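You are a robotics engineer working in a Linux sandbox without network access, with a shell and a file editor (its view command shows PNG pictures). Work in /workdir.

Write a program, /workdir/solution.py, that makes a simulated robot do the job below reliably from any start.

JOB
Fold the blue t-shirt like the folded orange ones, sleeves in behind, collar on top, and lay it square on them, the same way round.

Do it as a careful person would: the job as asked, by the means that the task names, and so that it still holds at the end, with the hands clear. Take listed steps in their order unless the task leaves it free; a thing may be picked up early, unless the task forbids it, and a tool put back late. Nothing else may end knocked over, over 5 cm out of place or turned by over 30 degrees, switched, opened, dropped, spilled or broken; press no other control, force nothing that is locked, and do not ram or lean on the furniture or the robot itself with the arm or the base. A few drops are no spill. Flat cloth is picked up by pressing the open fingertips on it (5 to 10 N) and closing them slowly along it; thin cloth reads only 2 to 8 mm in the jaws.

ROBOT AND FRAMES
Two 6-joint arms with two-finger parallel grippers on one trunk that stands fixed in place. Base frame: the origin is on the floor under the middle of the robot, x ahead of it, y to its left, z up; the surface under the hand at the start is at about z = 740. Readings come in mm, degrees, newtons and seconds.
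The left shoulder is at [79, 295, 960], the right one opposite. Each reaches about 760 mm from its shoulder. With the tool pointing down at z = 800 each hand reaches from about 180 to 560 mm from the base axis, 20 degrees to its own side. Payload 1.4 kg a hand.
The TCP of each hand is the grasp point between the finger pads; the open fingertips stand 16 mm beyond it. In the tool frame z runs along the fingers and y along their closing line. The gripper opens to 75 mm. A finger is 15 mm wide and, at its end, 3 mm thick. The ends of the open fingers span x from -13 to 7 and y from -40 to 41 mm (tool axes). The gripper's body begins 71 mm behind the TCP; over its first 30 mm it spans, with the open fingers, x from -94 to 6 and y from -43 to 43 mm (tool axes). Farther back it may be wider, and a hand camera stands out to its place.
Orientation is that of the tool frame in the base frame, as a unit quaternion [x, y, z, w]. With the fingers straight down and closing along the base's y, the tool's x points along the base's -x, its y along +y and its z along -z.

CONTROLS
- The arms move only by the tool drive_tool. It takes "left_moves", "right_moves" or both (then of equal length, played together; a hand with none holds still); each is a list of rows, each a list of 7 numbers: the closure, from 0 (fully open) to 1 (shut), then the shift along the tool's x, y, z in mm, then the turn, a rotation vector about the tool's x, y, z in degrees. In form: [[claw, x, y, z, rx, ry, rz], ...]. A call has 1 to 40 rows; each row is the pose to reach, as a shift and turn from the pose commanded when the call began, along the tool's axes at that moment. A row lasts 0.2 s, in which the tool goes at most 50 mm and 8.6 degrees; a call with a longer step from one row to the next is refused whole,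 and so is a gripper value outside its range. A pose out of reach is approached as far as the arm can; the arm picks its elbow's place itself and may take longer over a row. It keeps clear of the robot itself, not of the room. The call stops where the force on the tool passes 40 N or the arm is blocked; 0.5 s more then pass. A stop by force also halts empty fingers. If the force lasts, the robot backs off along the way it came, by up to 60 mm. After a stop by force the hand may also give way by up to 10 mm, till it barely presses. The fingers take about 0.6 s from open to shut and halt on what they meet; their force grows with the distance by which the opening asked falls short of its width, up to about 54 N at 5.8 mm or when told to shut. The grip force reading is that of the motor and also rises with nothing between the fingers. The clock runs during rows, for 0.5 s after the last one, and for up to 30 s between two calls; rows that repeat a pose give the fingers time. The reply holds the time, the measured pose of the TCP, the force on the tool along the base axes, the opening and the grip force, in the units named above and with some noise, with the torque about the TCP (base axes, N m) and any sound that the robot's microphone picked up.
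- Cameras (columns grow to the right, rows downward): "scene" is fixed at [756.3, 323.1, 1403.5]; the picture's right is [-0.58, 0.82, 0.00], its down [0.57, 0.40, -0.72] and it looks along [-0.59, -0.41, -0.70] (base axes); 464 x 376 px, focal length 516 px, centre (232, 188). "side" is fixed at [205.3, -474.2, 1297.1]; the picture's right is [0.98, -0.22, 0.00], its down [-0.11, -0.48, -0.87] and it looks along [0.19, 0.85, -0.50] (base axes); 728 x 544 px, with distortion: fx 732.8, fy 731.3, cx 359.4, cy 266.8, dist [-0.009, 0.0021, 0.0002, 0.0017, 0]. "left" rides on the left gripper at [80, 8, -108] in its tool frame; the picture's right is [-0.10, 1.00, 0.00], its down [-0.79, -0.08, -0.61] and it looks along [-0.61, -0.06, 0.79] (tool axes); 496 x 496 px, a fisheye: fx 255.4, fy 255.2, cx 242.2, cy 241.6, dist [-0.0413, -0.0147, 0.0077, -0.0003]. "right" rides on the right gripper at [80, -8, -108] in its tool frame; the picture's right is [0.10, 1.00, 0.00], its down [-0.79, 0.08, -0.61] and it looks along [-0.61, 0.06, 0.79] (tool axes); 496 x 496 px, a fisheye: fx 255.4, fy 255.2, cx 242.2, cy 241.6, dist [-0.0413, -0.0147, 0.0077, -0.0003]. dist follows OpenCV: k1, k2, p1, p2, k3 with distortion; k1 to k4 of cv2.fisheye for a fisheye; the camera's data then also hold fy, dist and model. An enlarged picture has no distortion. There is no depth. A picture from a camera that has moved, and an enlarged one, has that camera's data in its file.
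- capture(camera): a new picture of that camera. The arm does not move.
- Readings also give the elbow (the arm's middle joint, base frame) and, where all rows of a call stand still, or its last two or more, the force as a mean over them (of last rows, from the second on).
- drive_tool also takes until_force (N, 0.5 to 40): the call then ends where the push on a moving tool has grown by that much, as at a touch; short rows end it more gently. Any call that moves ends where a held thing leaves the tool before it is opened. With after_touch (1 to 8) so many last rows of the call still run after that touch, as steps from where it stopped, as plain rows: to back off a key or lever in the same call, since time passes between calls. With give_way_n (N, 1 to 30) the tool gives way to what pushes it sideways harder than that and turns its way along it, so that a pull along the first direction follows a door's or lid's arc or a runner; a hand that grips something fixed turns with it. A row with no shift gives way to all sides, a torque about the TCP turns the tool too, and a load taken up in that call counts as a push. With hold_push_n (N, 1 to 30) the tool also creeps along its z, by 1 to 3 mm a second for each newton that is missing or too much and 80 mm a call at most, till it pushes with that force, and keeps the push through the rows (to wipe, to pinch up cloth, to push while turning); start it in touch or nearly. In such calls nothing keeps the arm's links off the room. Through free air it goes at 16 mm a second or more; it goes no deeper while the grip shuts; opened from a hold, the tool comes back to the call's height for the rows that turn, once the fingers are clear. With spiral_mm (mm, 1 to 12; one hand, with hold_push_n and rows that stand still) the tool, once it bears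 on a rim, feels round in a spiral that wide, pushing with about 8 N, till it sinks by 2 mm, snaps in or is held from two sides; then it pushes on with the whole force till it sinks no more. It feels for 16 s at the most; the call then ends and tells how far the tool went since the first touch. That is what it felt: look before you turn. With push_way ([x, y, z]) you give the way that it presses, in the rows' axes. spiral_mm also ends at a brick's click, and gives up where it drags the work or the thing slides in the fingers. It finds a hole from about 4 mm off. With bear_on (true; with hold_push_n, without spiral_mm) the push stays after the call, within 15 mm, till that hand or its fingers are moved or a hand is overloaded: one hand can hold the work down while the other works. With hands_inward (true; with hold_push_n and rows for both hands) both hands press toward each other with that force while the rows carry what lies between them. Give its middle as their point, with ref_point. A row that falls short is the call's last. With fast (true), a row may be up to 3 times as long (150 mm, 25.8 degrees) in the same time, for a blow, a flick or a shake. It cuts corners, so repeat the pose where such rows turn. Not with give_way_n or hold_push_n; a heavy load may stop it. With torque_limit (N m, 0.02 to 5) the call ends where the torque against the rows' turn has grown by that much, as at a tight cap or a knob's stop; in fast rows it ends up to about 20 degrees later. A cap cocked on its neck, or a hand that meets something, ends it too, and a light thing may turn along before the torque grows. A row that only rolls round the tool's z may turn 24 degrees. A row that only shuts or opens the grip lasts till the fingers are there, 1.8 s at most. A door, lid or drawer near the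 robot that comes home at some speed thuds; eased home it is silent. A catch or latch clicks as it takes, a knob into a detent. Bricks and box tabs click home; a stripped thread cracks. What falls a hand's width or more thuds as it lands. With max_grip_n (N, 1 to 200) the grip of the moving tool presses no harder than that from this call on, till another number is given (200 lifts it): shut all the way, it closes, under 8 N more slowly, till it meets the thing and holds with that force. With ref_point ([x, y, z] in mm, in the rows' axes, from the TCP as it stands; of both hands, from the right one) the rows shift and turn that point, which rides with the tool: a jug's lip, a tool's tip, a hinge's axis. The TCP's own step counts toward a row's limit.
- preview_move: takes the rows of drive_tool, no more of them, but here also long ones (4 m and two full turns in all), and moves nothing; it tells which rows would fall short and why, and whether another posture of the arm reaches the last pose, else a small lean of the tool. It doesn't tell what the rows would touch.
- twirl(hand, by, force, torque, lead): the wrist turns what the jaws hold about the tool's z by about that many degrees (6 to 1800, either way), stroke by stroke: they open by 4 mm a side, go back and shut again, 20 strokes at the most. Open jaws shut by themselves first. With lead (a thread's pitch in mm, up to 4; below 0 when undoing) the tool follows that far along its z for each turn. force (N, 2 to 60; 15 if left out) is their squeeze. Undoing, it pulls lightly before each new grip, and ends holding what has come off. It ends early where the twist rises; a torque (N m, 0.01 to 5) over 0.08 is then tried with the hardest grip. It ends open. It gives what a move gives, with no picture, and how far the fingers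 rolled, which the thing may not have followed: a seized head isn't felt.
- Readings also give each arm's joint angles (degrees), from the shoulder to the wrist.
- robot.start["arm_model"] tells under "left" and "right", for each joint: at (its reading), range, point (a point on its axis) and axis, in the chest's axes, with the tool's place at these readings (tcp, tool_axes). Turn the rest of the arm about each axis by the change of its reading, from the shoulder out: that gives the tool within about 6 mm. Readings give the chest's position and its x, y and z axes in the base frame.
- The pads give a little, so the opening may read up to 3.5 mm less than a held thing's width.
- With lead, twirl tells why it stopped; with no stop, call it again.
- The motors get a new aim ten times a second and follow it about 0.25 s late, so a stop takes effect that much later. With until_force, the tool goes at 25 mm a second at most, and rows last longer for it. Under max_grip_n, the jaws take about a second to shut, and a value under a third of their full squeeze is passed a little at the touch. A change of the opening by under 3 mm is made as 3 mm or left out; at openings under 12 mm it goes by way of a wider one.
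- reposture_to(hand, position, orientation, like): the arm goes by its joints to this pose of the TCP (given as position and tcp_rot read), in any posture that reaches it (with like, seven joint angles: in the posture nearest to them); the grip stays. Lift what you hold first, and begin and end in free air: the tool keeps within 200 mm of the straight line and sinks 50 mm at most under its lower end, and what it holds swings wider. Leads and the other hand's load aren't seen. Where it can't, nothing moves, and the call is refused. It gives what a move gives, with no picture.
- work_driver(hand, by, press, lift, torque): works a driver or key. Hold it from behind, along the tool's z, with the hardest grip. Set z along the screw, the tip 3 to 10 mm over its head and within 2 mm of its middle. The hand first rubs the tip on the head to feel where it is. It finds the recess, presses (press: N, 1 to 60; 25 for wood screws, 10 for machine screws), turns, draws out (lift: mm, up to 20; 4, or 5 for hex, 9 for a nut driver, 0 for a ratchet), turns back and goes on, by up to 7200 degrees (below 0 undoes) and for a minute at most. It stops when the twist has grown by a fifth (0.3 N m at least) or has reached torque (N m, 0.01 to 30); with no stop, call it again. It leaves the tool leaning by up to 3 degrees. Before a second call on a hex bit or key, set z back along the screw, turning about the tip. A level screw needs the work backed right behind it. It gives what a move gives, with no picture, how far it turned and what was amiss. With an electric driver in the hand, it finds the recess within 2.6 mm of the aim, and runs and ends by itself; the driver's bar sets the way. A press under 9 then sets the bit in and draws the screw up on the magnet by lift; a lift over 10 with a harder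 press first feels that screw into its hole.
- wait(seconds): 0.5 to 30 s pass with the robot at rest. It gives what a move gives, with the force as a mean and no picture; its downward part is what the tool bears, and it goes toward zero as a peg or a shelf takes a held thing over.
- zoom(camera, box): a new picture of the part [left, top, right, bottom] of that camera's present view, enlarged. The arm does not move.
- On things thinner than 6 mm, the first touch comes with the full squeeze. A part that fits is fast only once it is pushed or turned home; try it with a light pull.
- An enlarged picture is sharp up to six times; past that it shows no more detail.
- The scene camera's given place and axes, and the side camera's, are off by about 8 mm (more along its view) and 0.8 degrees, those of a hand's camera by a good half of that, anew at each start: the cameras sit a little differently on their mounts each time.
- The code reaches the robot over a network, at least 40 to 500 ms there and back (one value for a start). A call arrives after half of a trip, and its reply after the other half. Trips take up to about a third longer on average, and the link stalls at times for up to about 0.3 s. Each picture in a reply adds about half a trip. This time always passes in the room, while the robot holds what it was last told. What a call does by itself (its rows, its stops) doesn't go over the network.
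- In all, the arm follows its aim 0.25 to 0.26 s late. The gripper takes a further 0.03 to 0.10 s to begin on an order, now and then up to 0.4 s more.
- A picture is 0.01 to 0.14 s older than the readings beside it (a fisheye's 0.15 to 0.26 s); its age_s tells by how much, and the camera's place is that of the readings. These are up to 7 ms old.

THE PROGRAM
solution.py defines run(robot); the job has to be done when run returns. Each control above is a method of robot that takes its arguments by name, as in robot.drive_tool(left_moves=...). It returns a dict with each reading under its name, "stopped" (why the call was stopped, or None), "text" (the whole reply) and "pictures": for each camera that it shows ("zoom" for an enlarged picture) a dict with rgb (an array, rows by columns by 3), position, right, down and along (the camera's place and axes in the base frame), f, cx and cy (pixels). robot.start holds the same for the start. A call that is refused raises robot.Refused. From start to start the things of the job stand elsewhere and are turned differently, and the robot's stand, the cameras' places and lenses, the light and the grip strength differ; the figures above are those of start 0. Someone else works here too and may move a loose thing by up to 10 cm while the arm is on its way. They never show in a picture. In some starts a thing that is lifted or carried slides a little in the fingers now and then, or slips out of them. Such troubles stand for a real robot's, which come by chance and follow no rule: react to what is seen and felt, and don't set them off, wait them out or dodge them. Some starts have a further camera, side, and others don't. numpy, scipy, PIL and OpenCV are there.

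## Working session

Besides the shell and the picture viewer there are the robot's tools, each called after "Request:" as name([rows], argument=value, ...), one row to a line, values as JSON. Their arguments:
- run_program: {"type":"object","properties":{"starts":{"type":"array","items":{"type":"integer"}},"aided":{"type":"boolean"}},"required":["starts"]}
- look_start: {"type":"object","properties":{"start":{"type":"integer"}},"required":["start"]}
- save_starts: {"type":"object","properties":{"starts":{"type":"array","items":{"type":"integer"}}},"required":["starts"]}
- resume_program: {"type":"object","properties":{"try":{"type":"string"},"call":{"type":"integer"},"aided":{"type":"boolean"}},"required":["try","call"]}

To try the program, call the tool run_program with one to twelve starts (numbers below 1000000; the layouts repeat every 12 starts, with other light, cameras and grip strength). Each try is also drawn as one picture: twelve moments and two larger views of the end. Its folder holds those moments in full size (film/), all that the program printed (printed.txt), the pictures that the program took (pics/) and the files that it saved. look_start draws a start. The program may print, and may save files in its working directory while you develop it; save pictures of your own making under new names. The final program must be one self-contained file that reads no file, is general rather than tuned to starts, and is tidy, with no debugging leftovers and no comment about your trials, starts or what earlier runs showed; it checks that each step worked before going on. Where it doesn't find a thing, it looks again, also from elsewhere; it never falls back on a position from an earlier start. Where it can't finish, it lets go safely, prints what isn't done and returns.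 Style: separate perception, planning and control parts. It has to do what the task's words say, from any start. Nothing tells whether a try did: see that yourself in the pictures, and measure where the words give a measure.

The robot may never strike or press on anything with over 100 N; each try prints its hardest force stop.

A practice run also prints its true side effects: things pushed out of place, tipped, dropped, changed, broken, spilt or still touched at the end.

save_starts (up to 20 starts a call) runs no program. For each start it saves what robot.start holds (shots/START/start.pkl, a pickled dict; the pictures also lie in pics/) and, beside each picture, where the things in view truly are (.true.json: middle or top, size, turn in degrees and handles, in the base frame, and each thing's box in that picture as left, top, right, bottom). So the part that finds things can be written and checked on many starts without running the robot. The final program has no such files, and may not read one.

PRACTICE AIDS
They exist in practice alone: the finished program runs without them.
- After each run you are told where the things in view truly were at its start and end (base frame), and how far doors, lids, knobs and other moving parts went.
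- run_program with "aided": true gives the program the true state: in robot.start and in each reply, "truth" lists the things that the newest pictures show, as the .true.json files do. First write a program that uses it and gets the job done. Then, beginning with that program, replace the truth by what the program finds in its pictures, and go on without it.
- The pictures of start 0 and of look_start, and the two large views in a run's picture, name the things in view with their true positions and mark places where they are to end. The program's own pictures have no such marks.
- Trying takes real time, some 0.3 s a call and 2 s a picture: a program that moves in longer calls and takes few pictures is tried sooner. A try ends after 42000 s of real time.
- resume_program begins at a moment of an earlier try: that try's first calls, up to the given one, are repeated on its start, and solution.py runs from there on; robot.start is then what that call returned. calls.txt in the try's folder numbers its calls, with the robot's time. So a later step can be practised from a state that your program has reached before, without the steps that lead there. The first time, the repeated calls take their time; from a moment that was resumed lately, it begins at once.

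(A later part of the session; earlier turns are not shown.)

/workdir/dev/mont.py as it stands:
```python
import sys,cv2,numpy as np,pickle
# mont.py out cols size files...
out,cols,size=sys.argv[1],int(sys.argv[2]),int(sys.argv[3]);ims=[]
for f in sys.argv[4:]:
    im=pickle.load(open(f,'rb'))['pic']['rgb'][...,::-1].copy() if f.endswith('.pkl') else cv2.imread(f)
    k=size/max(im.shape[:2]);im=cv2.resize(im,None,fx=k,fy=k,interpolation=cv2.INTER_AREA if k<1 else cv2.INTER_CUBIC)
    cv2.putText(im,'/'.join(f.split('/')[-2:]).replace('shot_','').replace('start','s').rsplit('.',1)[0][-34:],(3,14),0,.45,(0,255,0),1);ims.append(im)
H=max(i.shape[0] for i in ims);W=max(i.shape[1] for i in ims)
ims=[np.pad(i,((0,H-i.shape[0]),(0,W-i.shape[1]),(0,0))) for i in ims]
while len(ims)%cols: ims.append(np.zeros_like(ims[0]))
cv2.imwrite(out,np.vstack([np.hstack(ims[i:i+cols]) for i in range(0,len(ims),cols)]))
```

```bash
cd /workdir/dev; cat dbg.py exp1.py prim.py exp4.py exp5.py exp6.py
```

```text
"""development wrapper: logs every call and saves pictures"""
import sys,os,time,pickle,traceback
sys.path.insert(0,'/workdir/dev')
import numpy as np
np.set_printoptions(precision=1,suppress=True,linewidth=200)
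LOG=None
def log(*a):
    global LOG
    if LOG is None: LOG=open('log.txt','a')
    print(*a,file=LOG,flush=True)
def start_no(): return int(os.getcwd().split('start')[-1].split('_')[0])
def blue(truth):
    for t in truth or []:
        if t['name'].startswith('blue'): return t
class Spy:
    def __init__(s,robot):
        s.r=robot;s.start=robot.start;s.Refused=robot.Refused;s.n=0;s.last=robot.start;s.truth=robot.start.get('truth');s.t0=time.time();s.tag=''
    def __getattr__(s,name):
        def call(**kw):
            t=time.time();r=getattr(s.r,name)(**kw);s.n+=1
            if blue(r.get('truth')): s.truth=r['truth']
            if name in('capture','zoom'):
                pic=dict(r['pictures']['zoom' if name=='zoom' else kw['camera']])
                pickle.dump({'pic':pic,'cam':kw['camera'],'read':{k:v for k,v in s.last.items() if k not in('pictures','arm_model')},'truth':r.get('truth')},open(f"shot_{s.n:03d}_{kw['camera']}{'_z' if name=='zoom' else ''}.pkl",'wb'))
                log(f"#{s.n} {name} {kw['camera']} real={time.time()-t:.0f}")
            else:
                if 'time_s' in r: s.last=r
                pickle.dump((s.n,name,kw,{k:v for k,v in r.items() if k!='pictures'}),open('calls.pkl','ab'))
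                n=max([len(v) for k,v in kw.items() if k.endswith('_moves')]+[0])
                log(f"#{s.n} {name} t={r.get('time_s')} real={time.time()-t:.0f}/{time.time()-s.t0:.0f} rows={n}",{k:v for k,v in kw.items() if not k.endswith('_moves')} or '',
                    *[f"{h[0].upper()} {np.round(r[h+'_position']).astype(int).tolist()} F{np.round(r[h+'_force']).astype(int).tolist()} w{r[h+'_grip_width']}" for h in('left','right') if h+'_position' in r],r.get('stopped') or '')
                extra=[l for l in r['text'].split('\n') if l and not l.startswith(('left_','right_','time_s','chest','left joints','right joints','truth'))]
                if extra: log('    TEXT',' | '.join(extra)[:400])
            return r
        return call
def draw(S,name,marks=(),polys=(),half=380):
    """top view mosaic: robot at the bottom, its left on the left"""
    import cv2,sol
    c=S.centre if S.found else np.array([450,50.]);g=sol.Grid(c-half,c+half,1.5);best=np.full(g.shape,-1e9);im=np.zeros((*g.shape,3),np.float32)
    for p in S.pictures:
        px=g.pixels(p,sol.CLOTH_Z);ok=sol.sample(~sol.grow(sol.shrink(p.robot(),2),4),px)>.9
        w=np.where(ok,-sol.norm(g.points-p.position[:2])*(1 if p.fisheye is not None else .5),-1e8);u=w>best;im[u]=sol.sample(p.rgb,px)[u];best[u]=w[u]
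    im=np.clip(im*1.25,0,255).astype(np.uint8)[...,::-1].copy()
    T=lambda P:(g.shape[0]-1-g.to_cells(P)[...,::-1]).astype(np.int32)
    im=im.transpose(1,0,2)[::-1,::-1].copy()
    if S.found: cv2.polylines(im,[T(S.outline)],True,(255,255,255),1)
    for P in polys: cv2.polylines(im,[T(np.asarray(P))],True,(0,0,255),1)
    for p,t,col in marks:
        q=tuple(map(int,T(np.asarray(p)[:2])));cv2.circle(im,q,4,col,-1);cv2.putText(im,t,(q[0]+5,q[1]-3),0,.5,col,1)
    if name: cv2.imwrite(name,im)
    return im
from dbg import *
from sol import *
CAL=[[25,-15,80,85,90,0],[5,-10,85,80,70,35],[10,30,60,72,90,-35],[-10,15,95,55,110,0],[35,5,85,78,100,20],[25,-15,80,85,90,0]]
def calibrate(robot):
    C=Calibration(robot.start);A=Arms(robot,C);P=[]
    for q in CAL:
        A.swing({h:np.array(q,float) for h in HANDS},pace=1.5);A.pause(3);A.go()
        P+=[A.picture(h) for h in HANDS]
    log('fit',C.fit(P),C.table,C.errors);A.take_bearings()
    pickle.dump(C,open('cal.pkl','wb'))
    return C,A
def mine(C,p):
    return rot_z((C.errors['right'][0]-C.errors['left'][0])/2)@np.array(p,float)
def pinch_axes(h,p,yaw):
    for tilt in range(0,46,3):
        if joint_margin(joints_for(h,p,tool_axes(yaw,tilt)))>=6: return tool_axes(yaw,tilt)
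def pinch(A,h,xy,yaw,width,mode):
    p=at_height(xy,FINGERTIP);R=pinch_axes(h,p,yaw)
    tip=at_height(xy,0)-FINGERTIP*R[:,2]
    A.set_opening([h],width)
    A.move({h:tip+[0,0,110]},{h:R},pace=1.5)
    A.move({h:tip+[0,0,12]})
    if mode=='push':
        A.go();A.pause(5)
        for w in np.linspace(width,0,6)[1:]: A.set_opening([h],w);A.pause(1)
        A.pause(1);A.go([h],hold_push_n=7)
    else:
        A.move({h:tip-[0,0,mode]},pace=.3);A.pause(1);A.go()
        for w in np.linspace(width,0,6)[1:]: A.set_opening([h],w);A.pause(1)
        A.pause(1);A.go()
    log('pinch',h,'tip height',(A.pose(h)[0]+FINGERTIP*A.pose(h)[1][:,2])-at_height(xy,0),'w',A.opening(h))
def show(robot,tag):
    b=blue(robot.truth);log(tag,b['own_corners'],'neck',b['neck'],b['lies_open'])
def run(robot):
    robot=Spy(robot);st=start_no()
    C,A=calibrate(robot)
    width,mode={0:(75,'push'),1:(40,'push'),3:(40,6),7:(75,6),9:(25,'push'),10:(50,12),11:(50,3),2:(55,'push')}[st%12]
    b=blue(robot.truth);c=mine(C,b['centre'])[:2];tip=mine(C,b['own_corners'][3])[:2]
    xy=tip+25*unit(c-tip);yaw=bearing(np.r_[xy,0]-shoulder('left'))
    pinch(A,'left',xy,yaw,width,mode)
    A.shift(['left'],[0,0,100]);A.move({'left':[450,60,1480]},pace=1.5);A.pause(3);A.go()
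    A.picture('right');A.picture('left');show(robot,'hang')
    top=A.pose('left')[0];low=min(blue(robot.truth)['own_corners'],key=lambda p:p[2]);L=top[2]-low[2];log('top',top,'L',L)
    L=min(L,700);A.move({'left':[420,-90,740+L-30]},pace=1.5);A.move({'left':[430,L-180,800]},{'left':tool_axes(20)});A.go()
    A.picture('right');show(robot,'laid')
    own=[mine(C,p)[:2] for p in blue(robot.truth)['own_corners']];g=A.pose('left')[0][:2]
    far=max(own,key=lambda p:norm(p-g));xy=far+25*unit(g-far)
    pinch(A,'right',xy,bearing(np.r_[xy,0]-shoulder('right')),width,mode)
    A.shift(HANDS,[0,0,60]);S=L-30
    A.move({'left':[560,S/2+60,1200],'right':[560,-S/2+60,1200]},pace=1.5);A.pause(2);A.go()
    A.picture('right');robot.capture(camera='scene');show(robot,'stretched')
    A.move({'left':[640,S/2+80,1000],'right':[640,-S/2+80,1000]})
    A.move({'left':[300,S/2+80,790],'right':[300,-S/2+80,790]});A.set_opening(HANDS,75);A.pause(3);A.shift(HANDS,[0,0,150]);
    A.swing({h:np.array(CAL[0],float) for h in HANDS},pace=1.5);A.go()
    A.picture('left');A.picture('right');show(robot,'end');robot.wait(seconds=1);robot.wait(seconds=1)
    A.picture('left',[120,0,380,200])
"""experimental primitives"""
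from dbg import *
from sol import *
from exp1 import calibrate,mine
NAMES=['H0','H1','S0','S1']
def box_for(pic,pts,pad=10):
    px=pic.project(np.c_[pts,np.full(len(pts),750.)]);lo,hi=px.min(0)-pad,px.max(0)+pad;s=min((hi-lo).max(),495);c=np.clip((lo+hi)/2,s/2,496-s/2)
    return [*(c-s/2),*(c+s/2)]
def look(A,C,robot,c,tag,zoom=False):
    Q={h:np.array([min(-SIDE[h]*bearing(np.r_[c,0]-shoulder(h)),34),-16,85,85,90,0]) for h in HANDS}
    A.swing(Q,pace=2);A.pause(2);A.go()
    P=[A.picture(h) for h in HANDS];S=Survey(P,C.table)
    if zoom:
        S.pictures=P+[A.picture(p.hand,box_for(p,S.outline)) for p in P];robot.capture(camera='scene')
    b=blue(robot.truth);S.own=np.array([mine(C,p)[:2] for p in b['own_corners']]);S.neck=mine(C,b['neck'])[:2];S.open=b['lies_open']
    draw(S,f'top_{tag}.png',[(p,n,(0,255,255)) for p,n in zip(S.own,NAMES)]+[(S.neck,'N',(0,255,255))])
    log('LOOK',tag,'area',int(S.area),'print',int(S.print.sum()*CELL**2),'open',b['lies_open'],b['own_corners'],b['neck'],'top',b['top_z'])
    return S
def options(h,place,closing,devs):
    out=[]
    for dev in devs:
        for p in pinches_at(h,place,closing+dev): out.append((abs(dev)/60+p.tilt/60+abs(p.joints[5])/200,p))
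    return sorted(out,key=lambda o:o[0])[:4]
LOOSE=(0,-20,20,-40,40,-65,65,90)
def pair(a,b,devs=LOOSE,fixed=False):
    """a,b = (place, closing)"""
    best=None
    for l,r in((a,b),) if fixed else((a,b),(b,a)):
        if r[0][1]-l[0][1]>60: continue
        for c1,p1 in options('left',*l,devs):
            for c2,p2 in options('right',*r,devs):
                if arms_gap({'left':p1.joints,'right':p2.joints})>10 and(best is None or c1+c2<best[0]): best=(c1+c2,{'left':p1,'right':p2})
def grab(A,P,width=75,force=7,slide=np.zeros(2),n=4,height=0):
    A.set_opening(P,width)
    A.move({h:p.tcp(90) for h,p in P.items()},{h:p.axes for h,p in P.items()},pace=2);A.go()
    A.move({h:p.tcp(25+height) for h,p in P.items()});A.move({h:p.tcp(0) for h,p in P.items()},pace=.2)
    for f in(.5,1):
        for h in P:A.push[h]=force*f
        A.pause(1)
    for i in range(n+1):
        A.set_opening(P,width*(1-i/n))
        for h in P:A.push[h]=force+.05*(i%2)*10
        A._queue({h:[(p.tcp(0)+np.r_[slide,0]*min((i+1)/n,1),p.axes)] for h,p in P.items()})
    A.pause(1);stop=A.go()
    log('GRAB',stop,*[(h,p.place,int(p.yaw),p.tilt,'err',A.pose(h)[0]+FINGERTIP*A.pose(h)[1][:,2]-at_height(p.place+slide,0),A.opening(h)) for h,p in P.items()])
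    for h in P:A.push[h]=0
    return not stop and min(A.opening(h) for h in P)>1.5
def let_go(A,hands=HANDS):
    A.set_opening(hands,75);A.pause(2);A.shift(hands,[0,0,120],pace=2)
def hang(A,P,yc,stretch,shakes=4,z=1280):
    d=P['left'].place-P['right'].place;S_=norm(d);turn=90-bearing(d)
    ax={h:tool_axes(np.clip(wrap(P[h].yaw+turn),-95,95)) for h in HANDS}
    at=lambda x,z,s:{h:np.array([x,yc+SIDE[h]*s/2,z]) for h in HANDS}
    A.shift(HANDS,[0,0,100],pace=1.3);A.move(at(500,z,S_),ax,pace=2)
    if stretch:
        for _ in range(6):
            S_+=90;A.move(at(500,z,S_));A.pause(1);A.go();gap=norm(A.pose('left')[0]-A.pose('right')[0]);log('STRETCH',int(S_),int(gap))
            if S_-gap>40 or S_>680 or min(A.opening(h) for h in HANDS)<1: break
        S_=gap-5
    for _ in range(shakes): A.move(at(635,z,S_-15),pace=3);A.move(at(500,z,S_-15),pace=3)
    return at,S_
"""end-game trials from a resumed moment"""
from prim import *
import json
from exp3 import PILES,span_on
def resume(robot,run):
    C=pickle.load(open(f'/workdir/runs/{run}/cal.pkl','rb'));A=Arms(robot,C)
    for h in HANDS:   # commanded pose ~ read pose; a tiny stop-free call does not need it exactly
        A.aim[h]=AIM[h](C)
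    return C,A
def survey_q(c): return {h:np.array([min(-SIDE[h]*bearing(np.r_[c,0]-shoulder(h)),34),-16,85,85,90,0]) for h in HANDS}
AIM={h:(lambda C,h=h:tool_pose(h,C.readings_for(h,survey_q(np.array([450,100]))[h]))) for h in HANDS}
def go(A):
    stop=A.go()
    if stop: log('STOPPED',stop);raise Failure(stop)
def see(A,C,robot,tag,marks=(),move=True):
    if move: A.swing(survey_q(np.array([450,100])),pace=2);A.pause(2);go(A)
    P=[A.picture(h) for h in HANDS];S=Survey(P,C.table)
    S=Survey(P+[A.picture(p.hand,box_for(p,S.outline,14)) for p in P],C.table)
    save(A,tag);b=blue(robot.truth);S.own=np.array([mine(C,p)[:2] for p in b['own_corners']+[b['neck']]]);S.fit=fit_spread(S)[0]
    draw(S,f'top_{tag}.png',[(p,n,(0,255,255)) for p,n in zip(S.own,NAMES+['N'])]+[(p,'',(0,255,0)) for p in marks],[S.fit.on_table(SHIRT)],half=330)
    log('LOOK',tag,'call',robot.n,'area',int(S.area),'print',int(S.print_area),'fit',S.fit,Rectangle.around(S.outline),b)
    return S
def edge_point(S,p,d):
    """where the ray from p (inside) along d leaves the cloth"""
    t=np.arange(0,400,1.);o=S.shape.outside(p+t[:,None]*d)>0
    return p+t[np.argmax(o)]*d
def pinch(A,P,width,slides=None,force=7,n=4):
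    slides=slides or {h:np.zeros(2) for h in P}
    A.set_opening(P,width)
    A.move({h:p.tcp(90) for h,p in P.items()},{h:p.axes for h,p in P.items()},pace=2);go(A)
    A.move({h:p.tcp(30) for h,p in P.items()});A.move({h:p.tcp(0) for h,p in P.items()},pace=.2)
    for f in(.5,1):
        for h in P:A.push[h]=force*f
        A.pause(1)
    for i in range(n+1):
        A.set_opening(P,width*(1-i/n))
        for h in P:A.push[h]=force+.5*(i%2)
        A.step({h:p.tcp(0)+np.r_[slides[h],0]*min((i+1)/n,1) for h,p in P.items()})
    A.pause(1);go(A)
    log('GRAB',*[(h,p.place,int(p.yaw),p.tilt,'err',A.pose(h)[0]+FINGERTIP*A.pose(h)[1][:,2]-at_height(p.place+slides[h],0),A.opening(h)) for h,p in P.items()])
    for h in P:A.push[h]=0
    if min(A.opening(h) for h in P)<1.2: raise Failure('empty')
def release(A,hands,out,width=40,sweep=35,rise=0):
    out=np.r_[out,0];base={h:A.planned(h) for h in hands}
    for i in range(3):
        A.set_opening(hands,width*i/2);A.step({h:base[h][0]+out*width/2*min((i+1)/2,1) for h in hands})
    if sweep: A.shift(hands,out*sweep+[0,0,rise],pace=.4)
    A.shift(hands,[0,0,90],pace=1.5)
def fold_line(S,u,inset=20):
    F=S.fit;return [edge_point(S,F.on_table((u,v)),d*F.up)-inset*d*F.up for v,d in((100,-1),(350,1))]
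def c_hold(A,S,side,x_edge,away=False,yc=100,width=55,shakes=2,depth=345):
    F=S.fit;P=pair(*[(p,F.angle+90) for p in fold_line(S,side*107)],devs=(0,-10,10,-20,20))
    pinch(A,P,width)
    d=P['left'].place-P['right'].place;gap=norm(d);turn=90-bearing(d)
    ax={h:tool_axes(wrap(P[h].yaw+turn)) for h in HANDS}
    at=lambda x,h,s=gap:{k:at_height((x,yc+SIDE[k]*s/2),h+16) for k in HANDS}
    A.shift(HANDS,[0,0,100],pace=1.3);A.move(at(470,500),ax,pace=2)
    for _ in range(shakes): A.move(at(590,500,gap-10),pace=3);A.move(at(470,500,gap-10),pace=3)
    a=-1 if away else 1;gap+=12
    A.move(at(x_edge+a*(depth+35),depth+40,gap),pace=1.5);A.pause(2)
    A.move(at(x_edge+a*80,50,gap));A.move(at(x_edge+a*25,8,gap),pace=.5)
    release(A,HANDS,np.array([-a,0]))
def far_side(S): return np.sign(S.fit.across[0])
def straight_edge(S,p,d,half=130):
    """line fitted to the outline where rays from around p along d leave the cloth"""
    E=np.array([edge_point(S,p+t*left_of(d),d) for t in np.linspace(-half,half,11)]);c=E.mean(0);v=np.linalg.svd(E-c)[2][0]
    n=left_of(v);return c,n*np.sign(n@d)
def fold_over(A,S,side):
    F=S.fit;c,n=straight_edge(S,F.on_table((0,220)),-side*F.across);a=-n;line=c+215*a
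    K=S.corners();corner=lambda own:min(K,key=lambda k:norm(k.tip-F.on_table(own))).tip
    hem=corner((side*171,0))-14*a+16*F.up;tip=corner((side*257,363))-28*a
    log('FOLD2 edge',c,n,'seam at',(hem-c)@a+14,'tip at',(tip-c)@a+28)
    best=None;hh,ht=('left','right') if hem[1]>tip[1] else('right','left')
    P=pair((hem,bearing(a)),(tip,bearing(a)+90),devs=(0,-15,15,-30,30,-45,45,-60,60,90))
    pinch(A,P,55,{hh:-a*0,ht:a*0})
    r={h:(P[h].place-line)@a+(6 if h==hh else 0) for h in HANDS}
    for ang in(30,60,90,120,150,172):
        co,si=heading(ang)
        A.move({h:at_height(P[h].place+a*r[h]*(co-1),0)+[0,0,16+r[h]*si*.85+ang/180*12] for h in HANDS},{h:tool_axes(P[h].yaw,P[h].tilt) for h in HANDS},pace=.8)
    release(A,HANDS,-a,width=40,sweep=25,rise=4)
def strip_frame(S,up):
    R=Rectangle.around(S.outline);v=R.along if R.length>R.width else left_of(R.along);v=v*np.sign(v@up)
    c1,n1=straight_edge(S,R.centre,left_of(v),110);c2,n2=straight_edge(S,R.centre,-left_of(v),110)
    v=-left_of(unit(n1-n2));c=(c1+c2)/2;t=(S.outline-c)@v;hem=edge_point(S,c,-v)
    log('STRIP width',norm(c1-c2),'length',t.max()-(hem-c)@v)
    return hem,v,t.max()-(hem-c)@v
def one(place,closing,hands=HANDS,devs=(0,-10,10)):
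    return min((o for h in hands for o in options(h,place,closing,devs)),key=lambda o:o[0])[1]
def hem_fold(A,S,up,top=243):
    hem,v,L=strip_frame(S,up);half=L-top
    p=one(hem+30*v,bearing(v),['left']);p.place=p.place-26*v;h=p.hand
    pinch(A,{h:p},55,{h:v*26});r=half-30;line=hem+half*v
    for ang in(25,50,75,100,125,150,174):
        co,si=heading(ang);A.move({h:at_height(line-v*r*co,16+r*si*.8+ang/180*18)},pace=.9)
    release(A,[h],v,sweep=25,rise=4)
    return v
def pile_of(C,st):
    c,yaw=PILES[st%12];return mine(C,c)[:2],yaw+90+bearing(mine(C,[1,0,0]))
def place(A,C,robot,p,v,grip,flip):
    h=p.hand;pc,ang=pile_of(C,start_no());w=heading(ang);yaw=wrap(p.yaw+ang-bearing(v)+(180 if flip else 0));log('PILE',pc,ang,'yaw',yaw)
    on=lambda s,z:{h:np.r_[pc+s*w,781+z+16]};D=244-grip
    A.move({h:A.planned(h)[0]*[1,1,0]+[0,0,781+16+D+45]});A.move(on(130,D+45),{h:tool_axes(yaw)},pace=1.2);A.pause(4);go(A)
    q=A.picture(OTHER[h]);robot.capture(camera='scene')
    A.move(on(125,D-5),pace=.5);A.move(on(-122+grip+40,45),pace=.8);A.move(on(-122+grip,18),pace=.5)
    release(A,[h],-w,sweep=30)
    A.swing({'right':np.array([bearing(np.r_[pc,0]-shoulder('right')),-5,80,85,90,0]),'left':np.array([45,-16,85,85,90,0.])},pace=2);A.pause(2);go(A)
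    for k in HANDS:
        q=A.picture(k);A.picture(k,box_for(q,Rectangle(pc,ang,330,330).corners()))
    log('END',robot.truth)
def carry_B(A,C,robot,S,up):
    R=Rectangle.around(S.outline);v=max((heading(R.angle+90*k) for k in range(4)),key=lambda d:d@up)
    e,n=straight_edge(S,R.centre,-v,70);v=-n;e=e+left_of(v)*((R.centre-e)@left_of(v))
    o=options('right',e+32*v,bearing(v),(0,));log('OPTS',[(c,p.yaw,p.tilt) for c,p in o])
    pc,ang=pile_of(C,start_no())
    p=min((p for c,p in o),key=lambda p:abs(wrap(p.yaw+ang-bearing(v)+180)))
    p.place=p.place-28*v;pinch(A,{'right':p},60,{'right':v*28})
    for ang in(25,50,75):
        co,si=heading(ang);A.move({'right':at_height(e+v*(244-212*co),16+212*si)},pace=.9)
    place(A,C,robot,p,v,32,True)
def save(A,tag): pickle.dump(A.aim,open(f'aim_{tag}.pkl','wb'))
def run(robot):
    robot=Spy(robot);C,A=resume(robot,'009_start3')
    try:
        S=see(A,C,robot,0,move=False);c_hold(A,S,far_side(S),275)
        S=see(A,C,robot,1);c_hold(A,S,far_side(S),275)
        S=see(A,C,robot,2);up=S.fit.up;fold_over(A,S,far_side(S))
        S=see(A,C,robot,3);up=hem_fold(A,S,up)
        S=see(A,C,robot,4);carry_B(A,C,robot,S,up)
    except Exception: log(traceback.format_exc())
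from exp4 import *
def c_hold2(A,S,side,x_edge,x_start,h_start,away=False,yc=100,width=55,shakes=2):
    F=S.fit;P=pair(*[(p,F.angle+90) for p in fold_line(S,side*107)],devs=(0,-10,10,-20,20))
    pinch(A,P,width)
    d=P['left'].place-P['right'].place;gap=norm(d);turn=90-bearing(d)
    ax={h:tool_axes(wrap(P[h].yaw+turn)) for h in HANDS}
    at=lambda x,h,s=gap:{k:at_height((x,yc+SIDE[k]*s/2),h+16) for k in HANDS}
    A.shift(HANDS,[0,0,100],pace=1.3);A.move(at(450,450),ax,pace=2)
    for _ in range(shakes): A.move(at(570,450,gap-10),pace=3);A.move(at(450,450,gap-10),pace=3)
    a=-1 if away else 1;gap+=8
    A.move(at(x_start,h_start+40,gap),pace=1.5);A.pause(1);A.move(at(x_start,h_start,gap));A.move(at(x_start-a*90,h_start-55,gap))
    A.move(at(x_edge+a*80,50,gap));A.move(at(x_edge+a*25,8,gap),pace=.5)
    release(A,HANDS,np.array([-a,0]))
def tuck(A,S,side,width=55):
    F=S.fit;c,a=straight_edge(S,F.on_table((0,220)),-side*F.across);v=left_of(a);mid=c-212*a
    spots=[edge_point(S,mid,d*v)-20*d*v for d in(-1,1)];log('TUCK',c,a,spots,'own',F.own(np.array(spots)),F.own(c))
    P=pair(*[(p,bearing(a)) for p in spots],devs=(0,-10,10))
    pinch(A,P,width,{h:a*width/2 for h in HANDS})
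    to=lambda s,z:{k:at_height(p.place+s*a+np.sign((p.place-mid)@v)*3*v,z+16) for k,p in P.items()}
    for s,z in((50,75),(100,140),(175,170)): A.move(to(s,z))
    A.pause(2);A.move(to(175,130));A.move(to(75,48),pace=.8);A.move(to(width/2-2,10),pace=.5)
    release(A,HANDS,-a)
def carry_A(A,C,robot,S,up,top=243,width=75):
    hem,v,L=strip_frame(S,up);spot=hem+(L-top)*v;pc,ang=pile_of(C,start_no())
    p=min((p for c,p in options('right',spot,bearing(v),(0,))),key=lambda p:abs(wrap(p.yaw+ang-bearing(v))))
    A.swing({'left':np.array([-5,-16,85,85,90,0.])},pace=2)
    pinch(A,{'right':p},width);place2(A,C,robot,p,v,width/2-3)
def place2(A,C,robot,p,v,grip):
    h=p.hand;pc,ang=pile_of(C,start_no());w=heading(ang);yaw=wrap(p.yaw+ang-bearing(v));log('PILE',pc,ang,'yaw',yaw)
    on=lambda s,z:{h:np.r_[pc+s*w,781+z+16]};D=244-grip
    A.move({h:A.planned(h)[0]*[1,1,0]+[0,0,781+16+D+45]});A.pause(1);go(A);robot.capture(camera='scene')
    A.move(on(135,D+45),{h:tool_axes(yaw,p.tilt)},pace=1.2);A.swing({'left':np.array([50,10,85,50,90,0.])},pace=2);A.pause(1);go(A)
    q=A.picture(OTHER[h]);A.picture(OTHER[h],box_for(q,Rectangle(pc,ang,500,500).corners()));robot.capture(camera='scene');log('HANG',blue(robot.truth))
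    A.move(on(135,D),pace=.5);A.move(on(-122+grip+40,45),pace=.8);A.move(on(-122+grip,20),pace=.5)
    release(A,[h],-w,sweep=35)
    A.swing({'right':np.array([bearing(np.r_[pc,0]-shoulder('right')),-5,80,85,90,0]),'left':np.array([45,-16,85,85,90,0.])},pace=2);A.pause(2);go(A)
    for k in HANDS:
        q=A.picture(k);A.picture(k,box_for(q,Rectangle(pc,ang,330,330).corners()))
    log('END',robot.truth)
def run(robot):
    robot=Spy(robot);C,A=resume(robot,'009_start3')
    try:
        S=see(A,C,robot,0,move=False);c_hold2(A,S,far_side(S),275,670,345)
        S=see(A,C,robot,1);c_hold2(A,S,far_side(S),570,235,335,away=True)
        S=see(A,C,robot,2);up=S.fit.up;tuck(A,S,-far_side(S))
        S=see(A,C,robot,3);carry_A(A,C,robot,S,up)
    except Exception: log(traceback.format_exc())
from exp5 import *
def resume2(robot,cal,aim):
    C=pickle.load(open(f'/workdir/runs/{cal}/cal.pkl','rb'));A=Arms(robot,C);A.aim=pickle.load(open(f'/workdir/runs/{aim}.pkl','rb'));return C,A
def tuck2(A,S,side,drag,width=55):
    F=S.fit;c,a=straight_edge(S,F.on_table((0,220)),-side*F.across);v=left_of(a);mid=c-212*a
    spots=[edge_point(S,mid,d*v)-20*d*v for d in(-1,1)]
    P=pair(*[(p,bearing(a)) for p in spots],devs=(0,-10,10))
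    pinch(A,P,width,{h:a*width/2 for h in HANDS})
    to=lambda s,z:{k:at_height(p.place+s*a+np.sign((p.place-mid)@v)*3*v,z+16) for k,p in P.items()}
    for s,z in((50,75),(100,140),(175,170)): A.move(to(s,z))
    A.pause(2);A.move(to(175,130));A.move(to(75,48),pace=.8);A.move(to(width/2-2,12),pace=.5)
    A.shift(HANDS,[*drag,0],pace=.6)
    release(A,HANDS,-a)
def stance_pair(spots,yaws,least=0):
    best=None
    for tl in range(0,46,5):
        for tr in range(0,46,5):
            P={h:Pinch(h,spots[h],yaws[h],t,None) for h,t in zip(HANDS,(tl,tr))}
            for h,p in P.items(): p.joints=joints_for(h,p.tcp(0),p.axes)
            if min(joint_margin(p.joints) for p in P.values())<6: continue
            g=arms_gap({h:p.joints for h,p in P.items()});cost=tl+tr+3*max(0,5-g)
            if best is None or cost<best[0]: best=(cost,P,g,[shelf_gap(h,p.joints) for h,p in P.items()])
    log('STANCE',best and(best[0],best[2:],[p.tilt for p in best[1].values()]));return best[1]
def carry2(A,robot,P,v,centre,ang,grip,tilts,top=0,peel=0):
    w=heading(ang);turn=wrap(ang-bearing(v));mid=(P['left'].place+P['right'].place)/2;D=244-grip
    off={h:(P[h].place-mid)@left_of(v) for h in HANDS};off={h:o+2*np.sign(o) for h,o in off.items()}
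    on=lambda s,z:{h:at_height(centre+s*w+off[h]*left_of(w),top+z+16) for h in HANDS}
    if peel:
        for k in(25,50,75):
            co,si=heading(k);A.move({h:at_height(P[h].place+v*D*(1-co)*peel,16+D*si) for h in HANDS},pace=.9)
    A.move({h:A.planned(h)[0]*[1,1,0]+[0,0,756+top+D+45] for h in HANDS})
    p0=(A.planned('left')[0]+A.planned('right')[0])/2;p1=at_height(centre+140*w,top+D+45+16)
    for k in np.linspace(0,1,6)[1:]:
        vv=heading(bearing(v)+k*turn)
        A.move({h:p0+k*(p1-p0)+np.r_[off[h]*left_of(vv),0] for h in HANDS},{h:tool_axes(P[h].yaw+k*turn,P[h].tilt+k*(tilts[h]-P[h].tilt)) for h in HANDS},pace=1.2)
    A.pause(2);go(A);robot.capture(camera='scene');log('HANG',blue(robot.truth))
    A.move(on(140,D+5),pace=.6);A.move(on(80,D-40),pace=.8);A.move(on(-122+grip+45,48),pace=.8);A.move(on(-122+grip,20),pace=.5)
    release(A,HANDS,-w,sweep=35)
def run(robot):
    robot=Spy(robot);C,A=resume2(robot,'009_start3','011_start3/aim_2')
    try:
        S=see(A,C,robot,0,move=False);up=S.fit.up;tuck2(A,S,-far_side(S),(-80,-40))
        S=see(A,C,robot,1);hem,v,L=strip_frame(S,up);mid=hem+(L-243)*v
        e=[edge_point(S,mid,d*left_of(v))-20*d*left_of(v) for d in(1,-1)]
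        P=stance_pair(dict(zip(HANDS,e)),{h:bearing(v)-90 for h in HANDS});pinch(A,P,55)
        carry2(A,robot,P,v,np.array([440,60]),0,25,{'left':P['left'].tilt,'right':P['right'].tilt})
        S=see(A,C,robot,2);R=Rectangle.around(S.outline);c,n=straight_edge(S,R.centre,np.array([-1.,0]),70);v=-n
        e=[edge_point(S,c+45*v,d*left_of(v))-20*d*left_of(v)-41*v for d in(1,-1)]
        P=stance_pair(dict(zip(HANDS,e)),{h:bearing(v)-90*SIDE[h] for h in HANDS});pinch(A,P,55,{h:v*26 for h in HANDS})
        carry2(A,robot,P,v,np.array([450,0]),0,30,{h:P[h].tilt for h in HANDS},peel=.8)
        S=see(A,C,robot,3)
    except Exception: log(traceback.format_exc())
```

Request:
resume_program(try="011_start3", call=63, aided=true)

```text
start 3: the program ran to its end; ended at 181 s after 29 calls; force stops 0; side effects: none; picture: runs/012_start3/film.png
truly, at the start (base frame, mm): blue t-shirt middle [553.0, 35.0, 766.0], its own corners (two of the hem, then the upper outer ends) [[507.0, -4.0, 746.0], [518.0, 49.0, 742.0], [572.0, 6.0, 741.0], [508.0, 174.0, 747.0]], the middle of its top edge [580.0, 83.0, 742.0], 20% lying open; folded orange t-shirt middle [443.0, -321.0, 771.0], turned -93.0 degrees; folded orange t-shirt middle [441.0, -320.0, 750.0], turned -96.0 degrees
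truly, at the end (base frame, mm): blue t-shirt middle [410.0, 99.0, 746.0], its own corners (two of the hem, then the upper outer ends) [[360.0, -167.0, 742.0], [497.0, -136.0, 743.0], [407.0, 222.0, 741.0], [434.0, 215.0, 748.0]], the middle of its top edge [377.0, 314.0, 742.0], 60% lying open; folded orange t-shirt middle [429.0, -322.0, 771.0], turned -110.0 degrees; folded orange t-shirt middle [445.0, -323.0, 750.0], turned -99.0 degrees
```

```bash
cd /workdir/runs/012_start3; ls; cut -c1-330 log.txt; tail -40 calls.txt
```

```text
aim_0.pkl
aim_1.pkl
aim_2.pkl
aim_3.pkl
calls.pkl
calls.txt
film
film.png
log.txt
pics
printed.txt
shot_001_left.pkl
shot_002_right.pkl
shot_003_left_z.pkl
shot_004_right_z.pkl
shot_008_left.pkl
shot_009_right.pkl
shot_010_left_z.pkl
shot_011_right_z.pkl
shot_015_scene.pkl
shot_017_left.pkl
shot_018_right.pkl
shot_019_left_z.pkl
shot_020_right_z.pkl
shot_024_scene.pkl
shot_026_left.pkl
shot_027_right.pkl
shot_028_left_z.pkl
shot_029_right_z.pkl
solution.py
top_0.png
top_1.png
top_2.png
top_3.png
#1 capture left real=1
#2 capture right real=1
#3 zoom left real=1
#4 zoom right real=1
LOOK 0 call 4 area 139812 print 9506 fit Spread(origin=array([466.9, 116. ]), angle=np.float64(95.44388629402708), score=np.float64(794.9130353223219)) Rectangle(centre=array([409.5, 107.2]), angle=2.4898834228515625, length=366.8532409667969, width=482.975830078125) {'name': 'blue t-shirt', 'centre': [452.0, 132.0, 745.0], 'cor
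#5 drive_tool t=140.8 real=2/6 rows=5 {'fast': True} L [357, 317, 848] F[-3, -1, 0] w55.4 R [386, -98, 842] F[2, 3, 1] w54.8 
#6 drive_tool t=144.5 real=43/49 rows=14  L [377, 316, 756] F[-1, 0, 8] w4.1 R [407, -95, 758] F[1, 2, 8] w3.8 
GRAB ('left', array([362.4, 308.1]), -87, 0, 'err', array([-8.6, -1.6, -0.9]), 4.1) ('right', array([ 379.9, -115.6]), 92, 0, 'err', array([-7.3,  1.4,  3. ]), 3.8)
#7 drive_tool t=152.5 real=135/183 rows=34 {'fast': True} L [254, 203, 1122] F[0, 0, -2] w40.0 R [251, -162, 1124] F[-1, 0, -1] w40.0 
#8 capture left real=1
#9 capture right real=1
#10 zoom left real=1
#11 zoom right real=1
LOOK 1 call 11 area 106162 print 7925 fit Spread(origin=array([347.2,  73.5]), angle=np.float64(96.70826068313312), score=np.float64(247.68115306983142)) Rectangle(centre=array([405.6,  74.7]), angle=4.477388381958008, length=238.4871368408203, width=482.2527770996094) {'name': 'blue t-shirt', 'centre': [410.0, 99.0, 746.0], 'co
STRIP width 224.72727272727275 length 479.75112934064344
STANCE (70, (np.float64(9.230292948200344), [np.float64(31.66225061454287), np.float64(117.06734686219318)]), [45, 25])
#12 drive_tool t=157.4 real=2/189 rows=5 {'fast': True} L [309, 76, 845] F[-2, 6, 0] w54.8 R [492, 96, 845] F[8, 8, -1] w55.1 
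    TEXT left hand out of reach, approached as far as the arm can: row 5 (row 5: the arm would meet the robot's body; short by 5.0 mm and 1.0 degrees)
#13 drive_tool t=158.5 real=1/190 rows=14  L [309, 76, 845] F[0, 2, 1] w54.8 R [493, 101, 823] F[-10, -10, 0] w55.1 
    TEXT left hand out of reach, approached as far as the arm can: row 1 (row 1: the arm would meet the robot's body; short by 30.0 mm and 0.0 degrees)
GRAB ('left', array([317.4,  67.9]), 3, 45, 'err', array([-2.6,  2.6, 93.9]), 54.8) ('right', array([497. ,  79.3]), 3, 25, 'err', array([ 1.6, -1.2, 61.5]), 55.1)
#14 drive_tool t=160.3 real=1/192 rows=21 {'fast': True} L [320, 66, 953] F[-1, 0, -1] w0.0 R [502, 109, 929] F[-1, -2, 1] w0.0 
    TEXT right hand out of reach, approached as far as the arm can: row 2 (row 2: the arm can't take that pose from this posture; short by 22.0 mm and 0.0 degrees) | the left forearm leant on something, up to 7 N
#15 capture scene real=1
HANG {'name': 'blue t-shirt', 'centre': [410.0, 99.0, 746.0], 'corners': [[317.0, -170.0, 742.0], [549.0, -137.0, 745.0], [496.0, 310.0, 746.0], [281.0, 290.0, 749.0]], 'top_z': 766.0, 'own_corners': [[360.0, -167.0, 742.0], [497.0, -136.0, 743.0], [407.0, 222.0, 741.0], [434.0, 215.0, 748.0]], 'lies_open': 0.6, 'neck': [377.0, 
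#16 drive_tool t=165.5 real=4/196 rows=29 {'fast': True} L [353, -280, 816] F[5, -8, -2] w39.7 R [510, -272, 837] F[8, 4, -5] w39.7 
    TEXT left hand out of reach, approached as far as the arm can: row 18 (row 18: the arm is stretched; short by 9.0 mm and 0.0 degrees)
#17 capture left real=1
#18 capture right real=1
#19 zoom left real=1
#20 zoom right real=1
LOOK 2 call 20 area 59406 print 0 fit Spread(origin=array([349.1,  64.3]), angle=np.float64(98.61660147313908), score=np.float64(508.8317239515585)) Rectangle(centre=array([410.5,  26. ]), angle=5.311349868774414, length=248.7243194580078, width=396.4397277832031) {'name': 'blue t-shirt', 'centre': [410.0, 99.0, 746.0], 'corners
STANCE (0, (np.float64(174.3796553023451), [np.float64(206.0716396165095), np.float64(86.69687820112006)]), [0, 0])
#21 drive_tool t=170.1 real=3/203 rows=6 {'fast': True} L [400, -275, 800] F[1, 1, 3] w54.5 R [570, -327, 814] F[-5, 2, 10] w54.2 
    TEXT left hand out of reach, approached as far as the arm can: row 2 (row 2: the arm is stretched; short by 59.0 mm and 15.0 degrees)
#22 drive_tool t=171.2 real=2/205 rows=14  L [402, -276, 800] F[0, 1, 3] w54.5 R [598, -344, 808] F[-5, 2, 12] w54.2 
    TEXT left hand out of reach, approached as far as the arm can: row 1 (row 1: the arm is stretched; short by 27.0 mm and 0.0 degrees)
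GRAB ('left', array([472.4, 211.6]), -117, 0, 'err', array([ -99.5, -487.8,   43.5]), 54.5) ('right', array([ 287.7, -145.5]), 62, 0, 'err', array([ 285.2, -212.5,   50.8]), 54.2)
#23 drive_tool t=175.3 real=5/210 rows=18 {'fast': True} L [186, -118, 929] F[-1, 7, -3] w0.0 R [567, -306, 1161] F[1, 0, 5] w0.0 
    TEXT left hand out of reach, approached as far as the arm can: row 16 (row 16: joint 4, 6 at its end (1 is at the shoulder); short by 3.0 mm and 3.0 degrees)
#24 capture scene real=1
HANG {'name': 'blue t-shirt', 'centre': [410.0, 99.0, 746.0], 'corners': [[317.0, -170.0, 742.0], [549.0, -137.0, 745.0], [496.0, 310.0, 746.0], [281.0, 290.0, 749.0]], 'top_z': 766.0, 'own_corners': [[360.0, -167.0, 742.0], [497.0, -136.0, 743.0], [407.0, 222.0, 741.0], [434.0, 215.0, 748.0]], 'lies_open': 0.6, 'neck': [377.0, 
#25 drive_tool t=178.8 real=2/212 rows=27 {'fast': True} L [326, -287, 872] F[-3, 7, 2] w0.0 R [574, -371, 916] F[-4, 0, 1] w0.0 
    TEXT left hand out of reach, approached as far as the arm can: row 9 (row 9: the arm is stretched; short by 19.0 mm and 0.0 degrees)
#26 capture left real=1
#27 capture right real=1
#28 zoom left real=1
#29 zoom right real=1
LOOK 3 call 29 area 84793 print 593 fit Spread(origin=array([463.5,  66.6]), angle=np.float64(297.65307199240914), score=np.float64(306.4982226352535)) Rectangle(centre=array([415.8, 102.2]), angle=0.304469496011734, length=239.3468017578125, width=563.7598266601562) {'name': 'blue t-shirt', 'centre': [410.0, 99.0, 746.0], 'corn
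53 103.6 s drive_tool
54 112.9 s drive_tool
55 115.5 s drive_tool
56 115.9 s capture
57 116.5 s capture
58 117.1 s zoom
59 117.7 s zoom
60 120.8 s drive_tool
61 124.5 s drive_tool
62 133.7 s drive_tool
63 136.0 s drive_tool
64 136.4 s capture
65 136.9 s capture
66 137.6 s zoom
67 138.2 s zoom
68 140.8 s drive_tool
69 144.5 s drive_tool
70 152.5 s drive_tool
71 152.8 s capture
72 153.4 s capture
73 154.1 s zoom
74 154.6 s zoom
75 157.4 s drive_tool
76 158.5 s drive_tool
77 160.3 s drive_tool
78 160.7 s capture
79 165.5 s drive_tool
80 165.9 s capture
81 166.4 s capture
82 167.0 s zoom
83 167.6 s zoom
84 170.1 s drive_tool
85 171.2 s drive_tool
86 175.3 s drive_tool
87 175.7 s capture
88 178.8 s drive_tool
89 179.1 s capture
90 179.7 s capture
91 180.3 s zoom
92 180.9 s zoom
```

View /workdir/runs/012_start3/film.png

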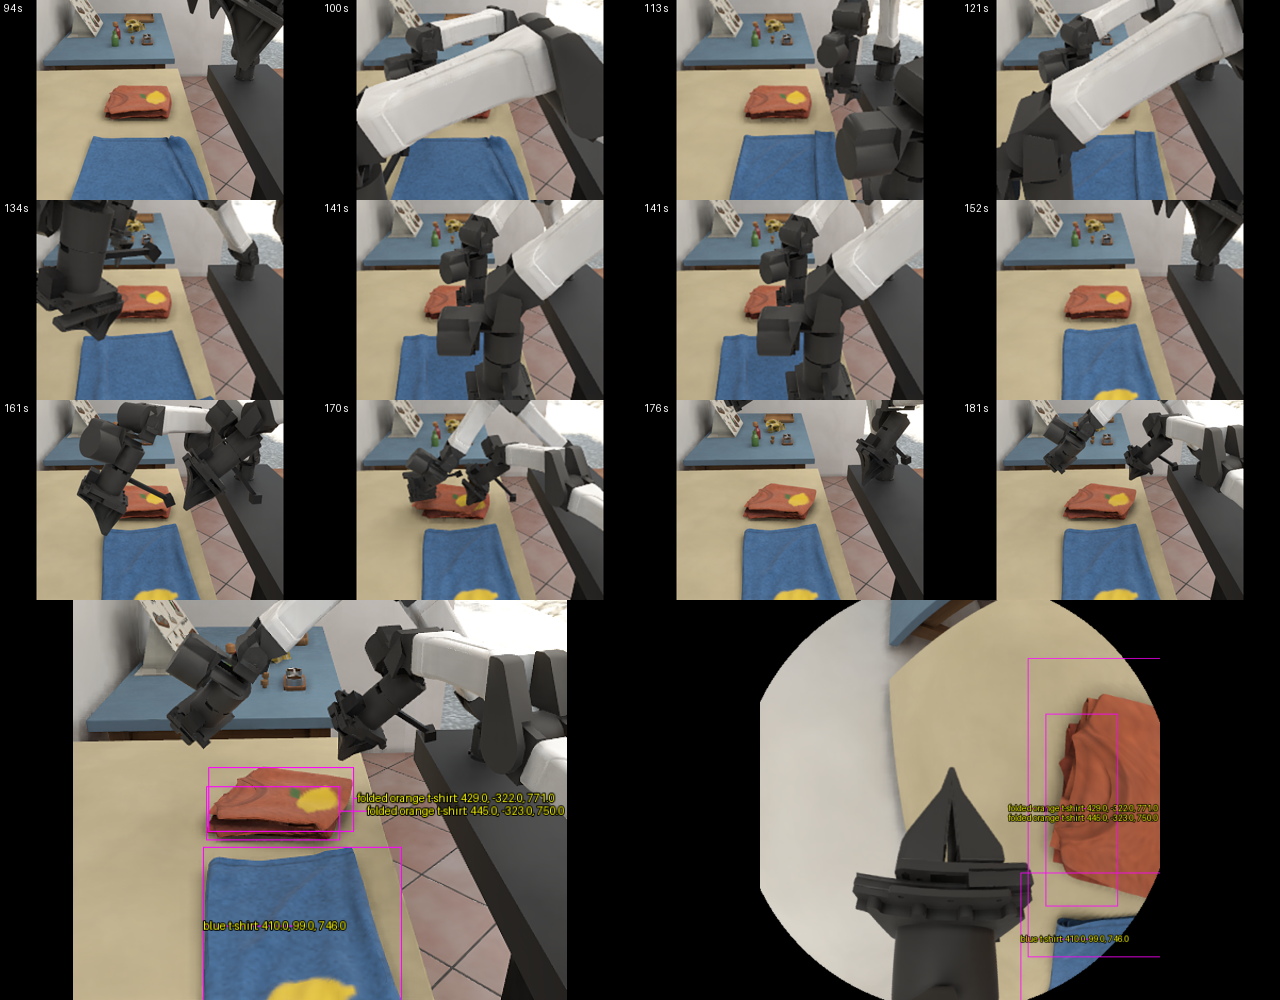

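```bash
cd /workdir; python dev/mont.py /tmp/m.png 3 440 runs/012_start3/top_0.png runs/012_start3/top_1.png runs/011_start3/top_3.png; cat dev/fake.py dev/dry6.py dev/build.py; ls runs/011_start3/film runs/012_start3/film
```

```text
"""kinematic stand-in to catch errors before a slow run"""
import sys,os,pickle,glob;sys.path.insert(0,'/workdir/dev')
from sol import *
class Fake:
    class Refused(Exception):pass
    def __init__(s,st):
        s.start=pickle.load(open(f'/workdir/shots/{st}/start.pkl','rb'));s.st=st;s.t=0
        s.truth=pickle.load(open(f'/workdir/dev/cal_{st}.pkl','rb'))[2];s.start['truth']=s.truth
        s.p={h:(np.array(s.start[h+'_position']),Rotation.from_quat(s.start[h+'_tcp_rot']).as_matrix()) for h in HANDS}
    def reply(s):
        r={'stopped':None,'text':'','time_s':round(s.t,1),'truth':s.truth}
        for h in HANDS:
            r[h+'_position']=s.p[h][0].tolist();r[h+'_tcp_rot']=Rotation.from_matrix(s.p[h][1]).as_quat();r[h+'_force']=[0,0,0];r[h+'_grip_width']=5.
            r[h+'_joint angles']=np.insert(joints_for(h,*s.p[h]),2,0)
        return r
    def drive_tool(s,fast=False,**kw):
        for h in HANDS:
            if h+'_moves' not in kw: continue
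            p0,R0=s.p[h];assert len(kw[h+'_moves'])<=40
            for row in kw[h+'_moves']:
                p,R=p0+R0@row[1:4],R0@rot_vector(row[4:]);k=3 if fast else 1
                assert norm(p-s.p[h][0])<=50*k and norm(turn_between(s.p[h][1],R))<=8.6*k
                if joint_margin(joints_for(h,p,R))<0: print('LIMIT',h,p,joints_for(h,p,R))
                s.p[h]=p,R
            n=len(kw[h+'_moves'])
        s.t+=n*.2+.8;return s.reply()
    def wait(s,seconds): s.t+=seconds;return s.reply()
    def capture(s,camera): return {'pictures':{camera:s.start['pictures'][camera]},'truth':s.truth}
    def zoom(s,camera,box): return {'pictures':{'zoom':s.start['pictures'][camera]},'truth':s.truth}
import os,sys;sys.path.insert(0,'/workdir/dev')
os.makedirs('/tmp/x_start3',exist_ok=True);os.chdir('/tmp/x_start3');open('log.txt','w')
from fake import *
import exp4,exp6,states
C=pickle.load(open('/workdir/runs/009_start3/cal.pkl','rb'))
def synth(P):
    S=Survey.__new__(Survey);S.grid=g=Grid((0,-500),(900,600),CELL);S.mask=filled(g,P);S.shape=Shape(g,S.mask);S.print_area=0
    S.outline=resample(P,4.);S.outline=S.outline if polygon_area(S.outline)>0 else S.outline[::-1];S.centre=g.points[S.mask].mean(0);return S
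def see(A,C,robot,tag,marks=(),move=True):
    if move: A.swing(exp4.survey_q(np.array([450,100])),pace=2);A.pause(2);A.go()
    F=Spread(np.array([468.,112]) if tag==0 else np.array([388.,72]),90.);P=SHIRT.copy();P[:,0]=np.minimum(P[:,0],107)
    if tag>=1: P[:,0]=np.clip(P[:,0],-107,107)
    S=synth(F.on_table(P) if tag<2 else Rectangle(np.array([440,60.]),0,244,215).corners());S.fit=fit_spread(S)[0];return S
exp6.see=see
r=Fake(3);r.p={h:exp4.AIM[h](C) for h in HANDS};r.start.update(r.reply())
exp6.run(r);print(open('log.txt').read())
import glob,sys
src=''.join(open(f).read() for f in sorted(glob.glob('/workdir/src/*.py')))
open('/workdir/dev/sol.py','w').write(src)
runs/011_start3/film:
00_94s.png
01_100s.png
02_113s.png
03_121s.png
04_134s.png
05_145s.png
06_145s.png
07_153s.png
08_161s.png
09_164s.png
10_170s.png
11_179s.png

runs/012_start3/film:
00_94s.png
01_100s.png
02_113s.png
03_121s.png
04_134s.png
05_141s.png
06_141s.png
07_152s.png
08_161s.png
09_170s.png
10_176s.png
11_181s.png
```

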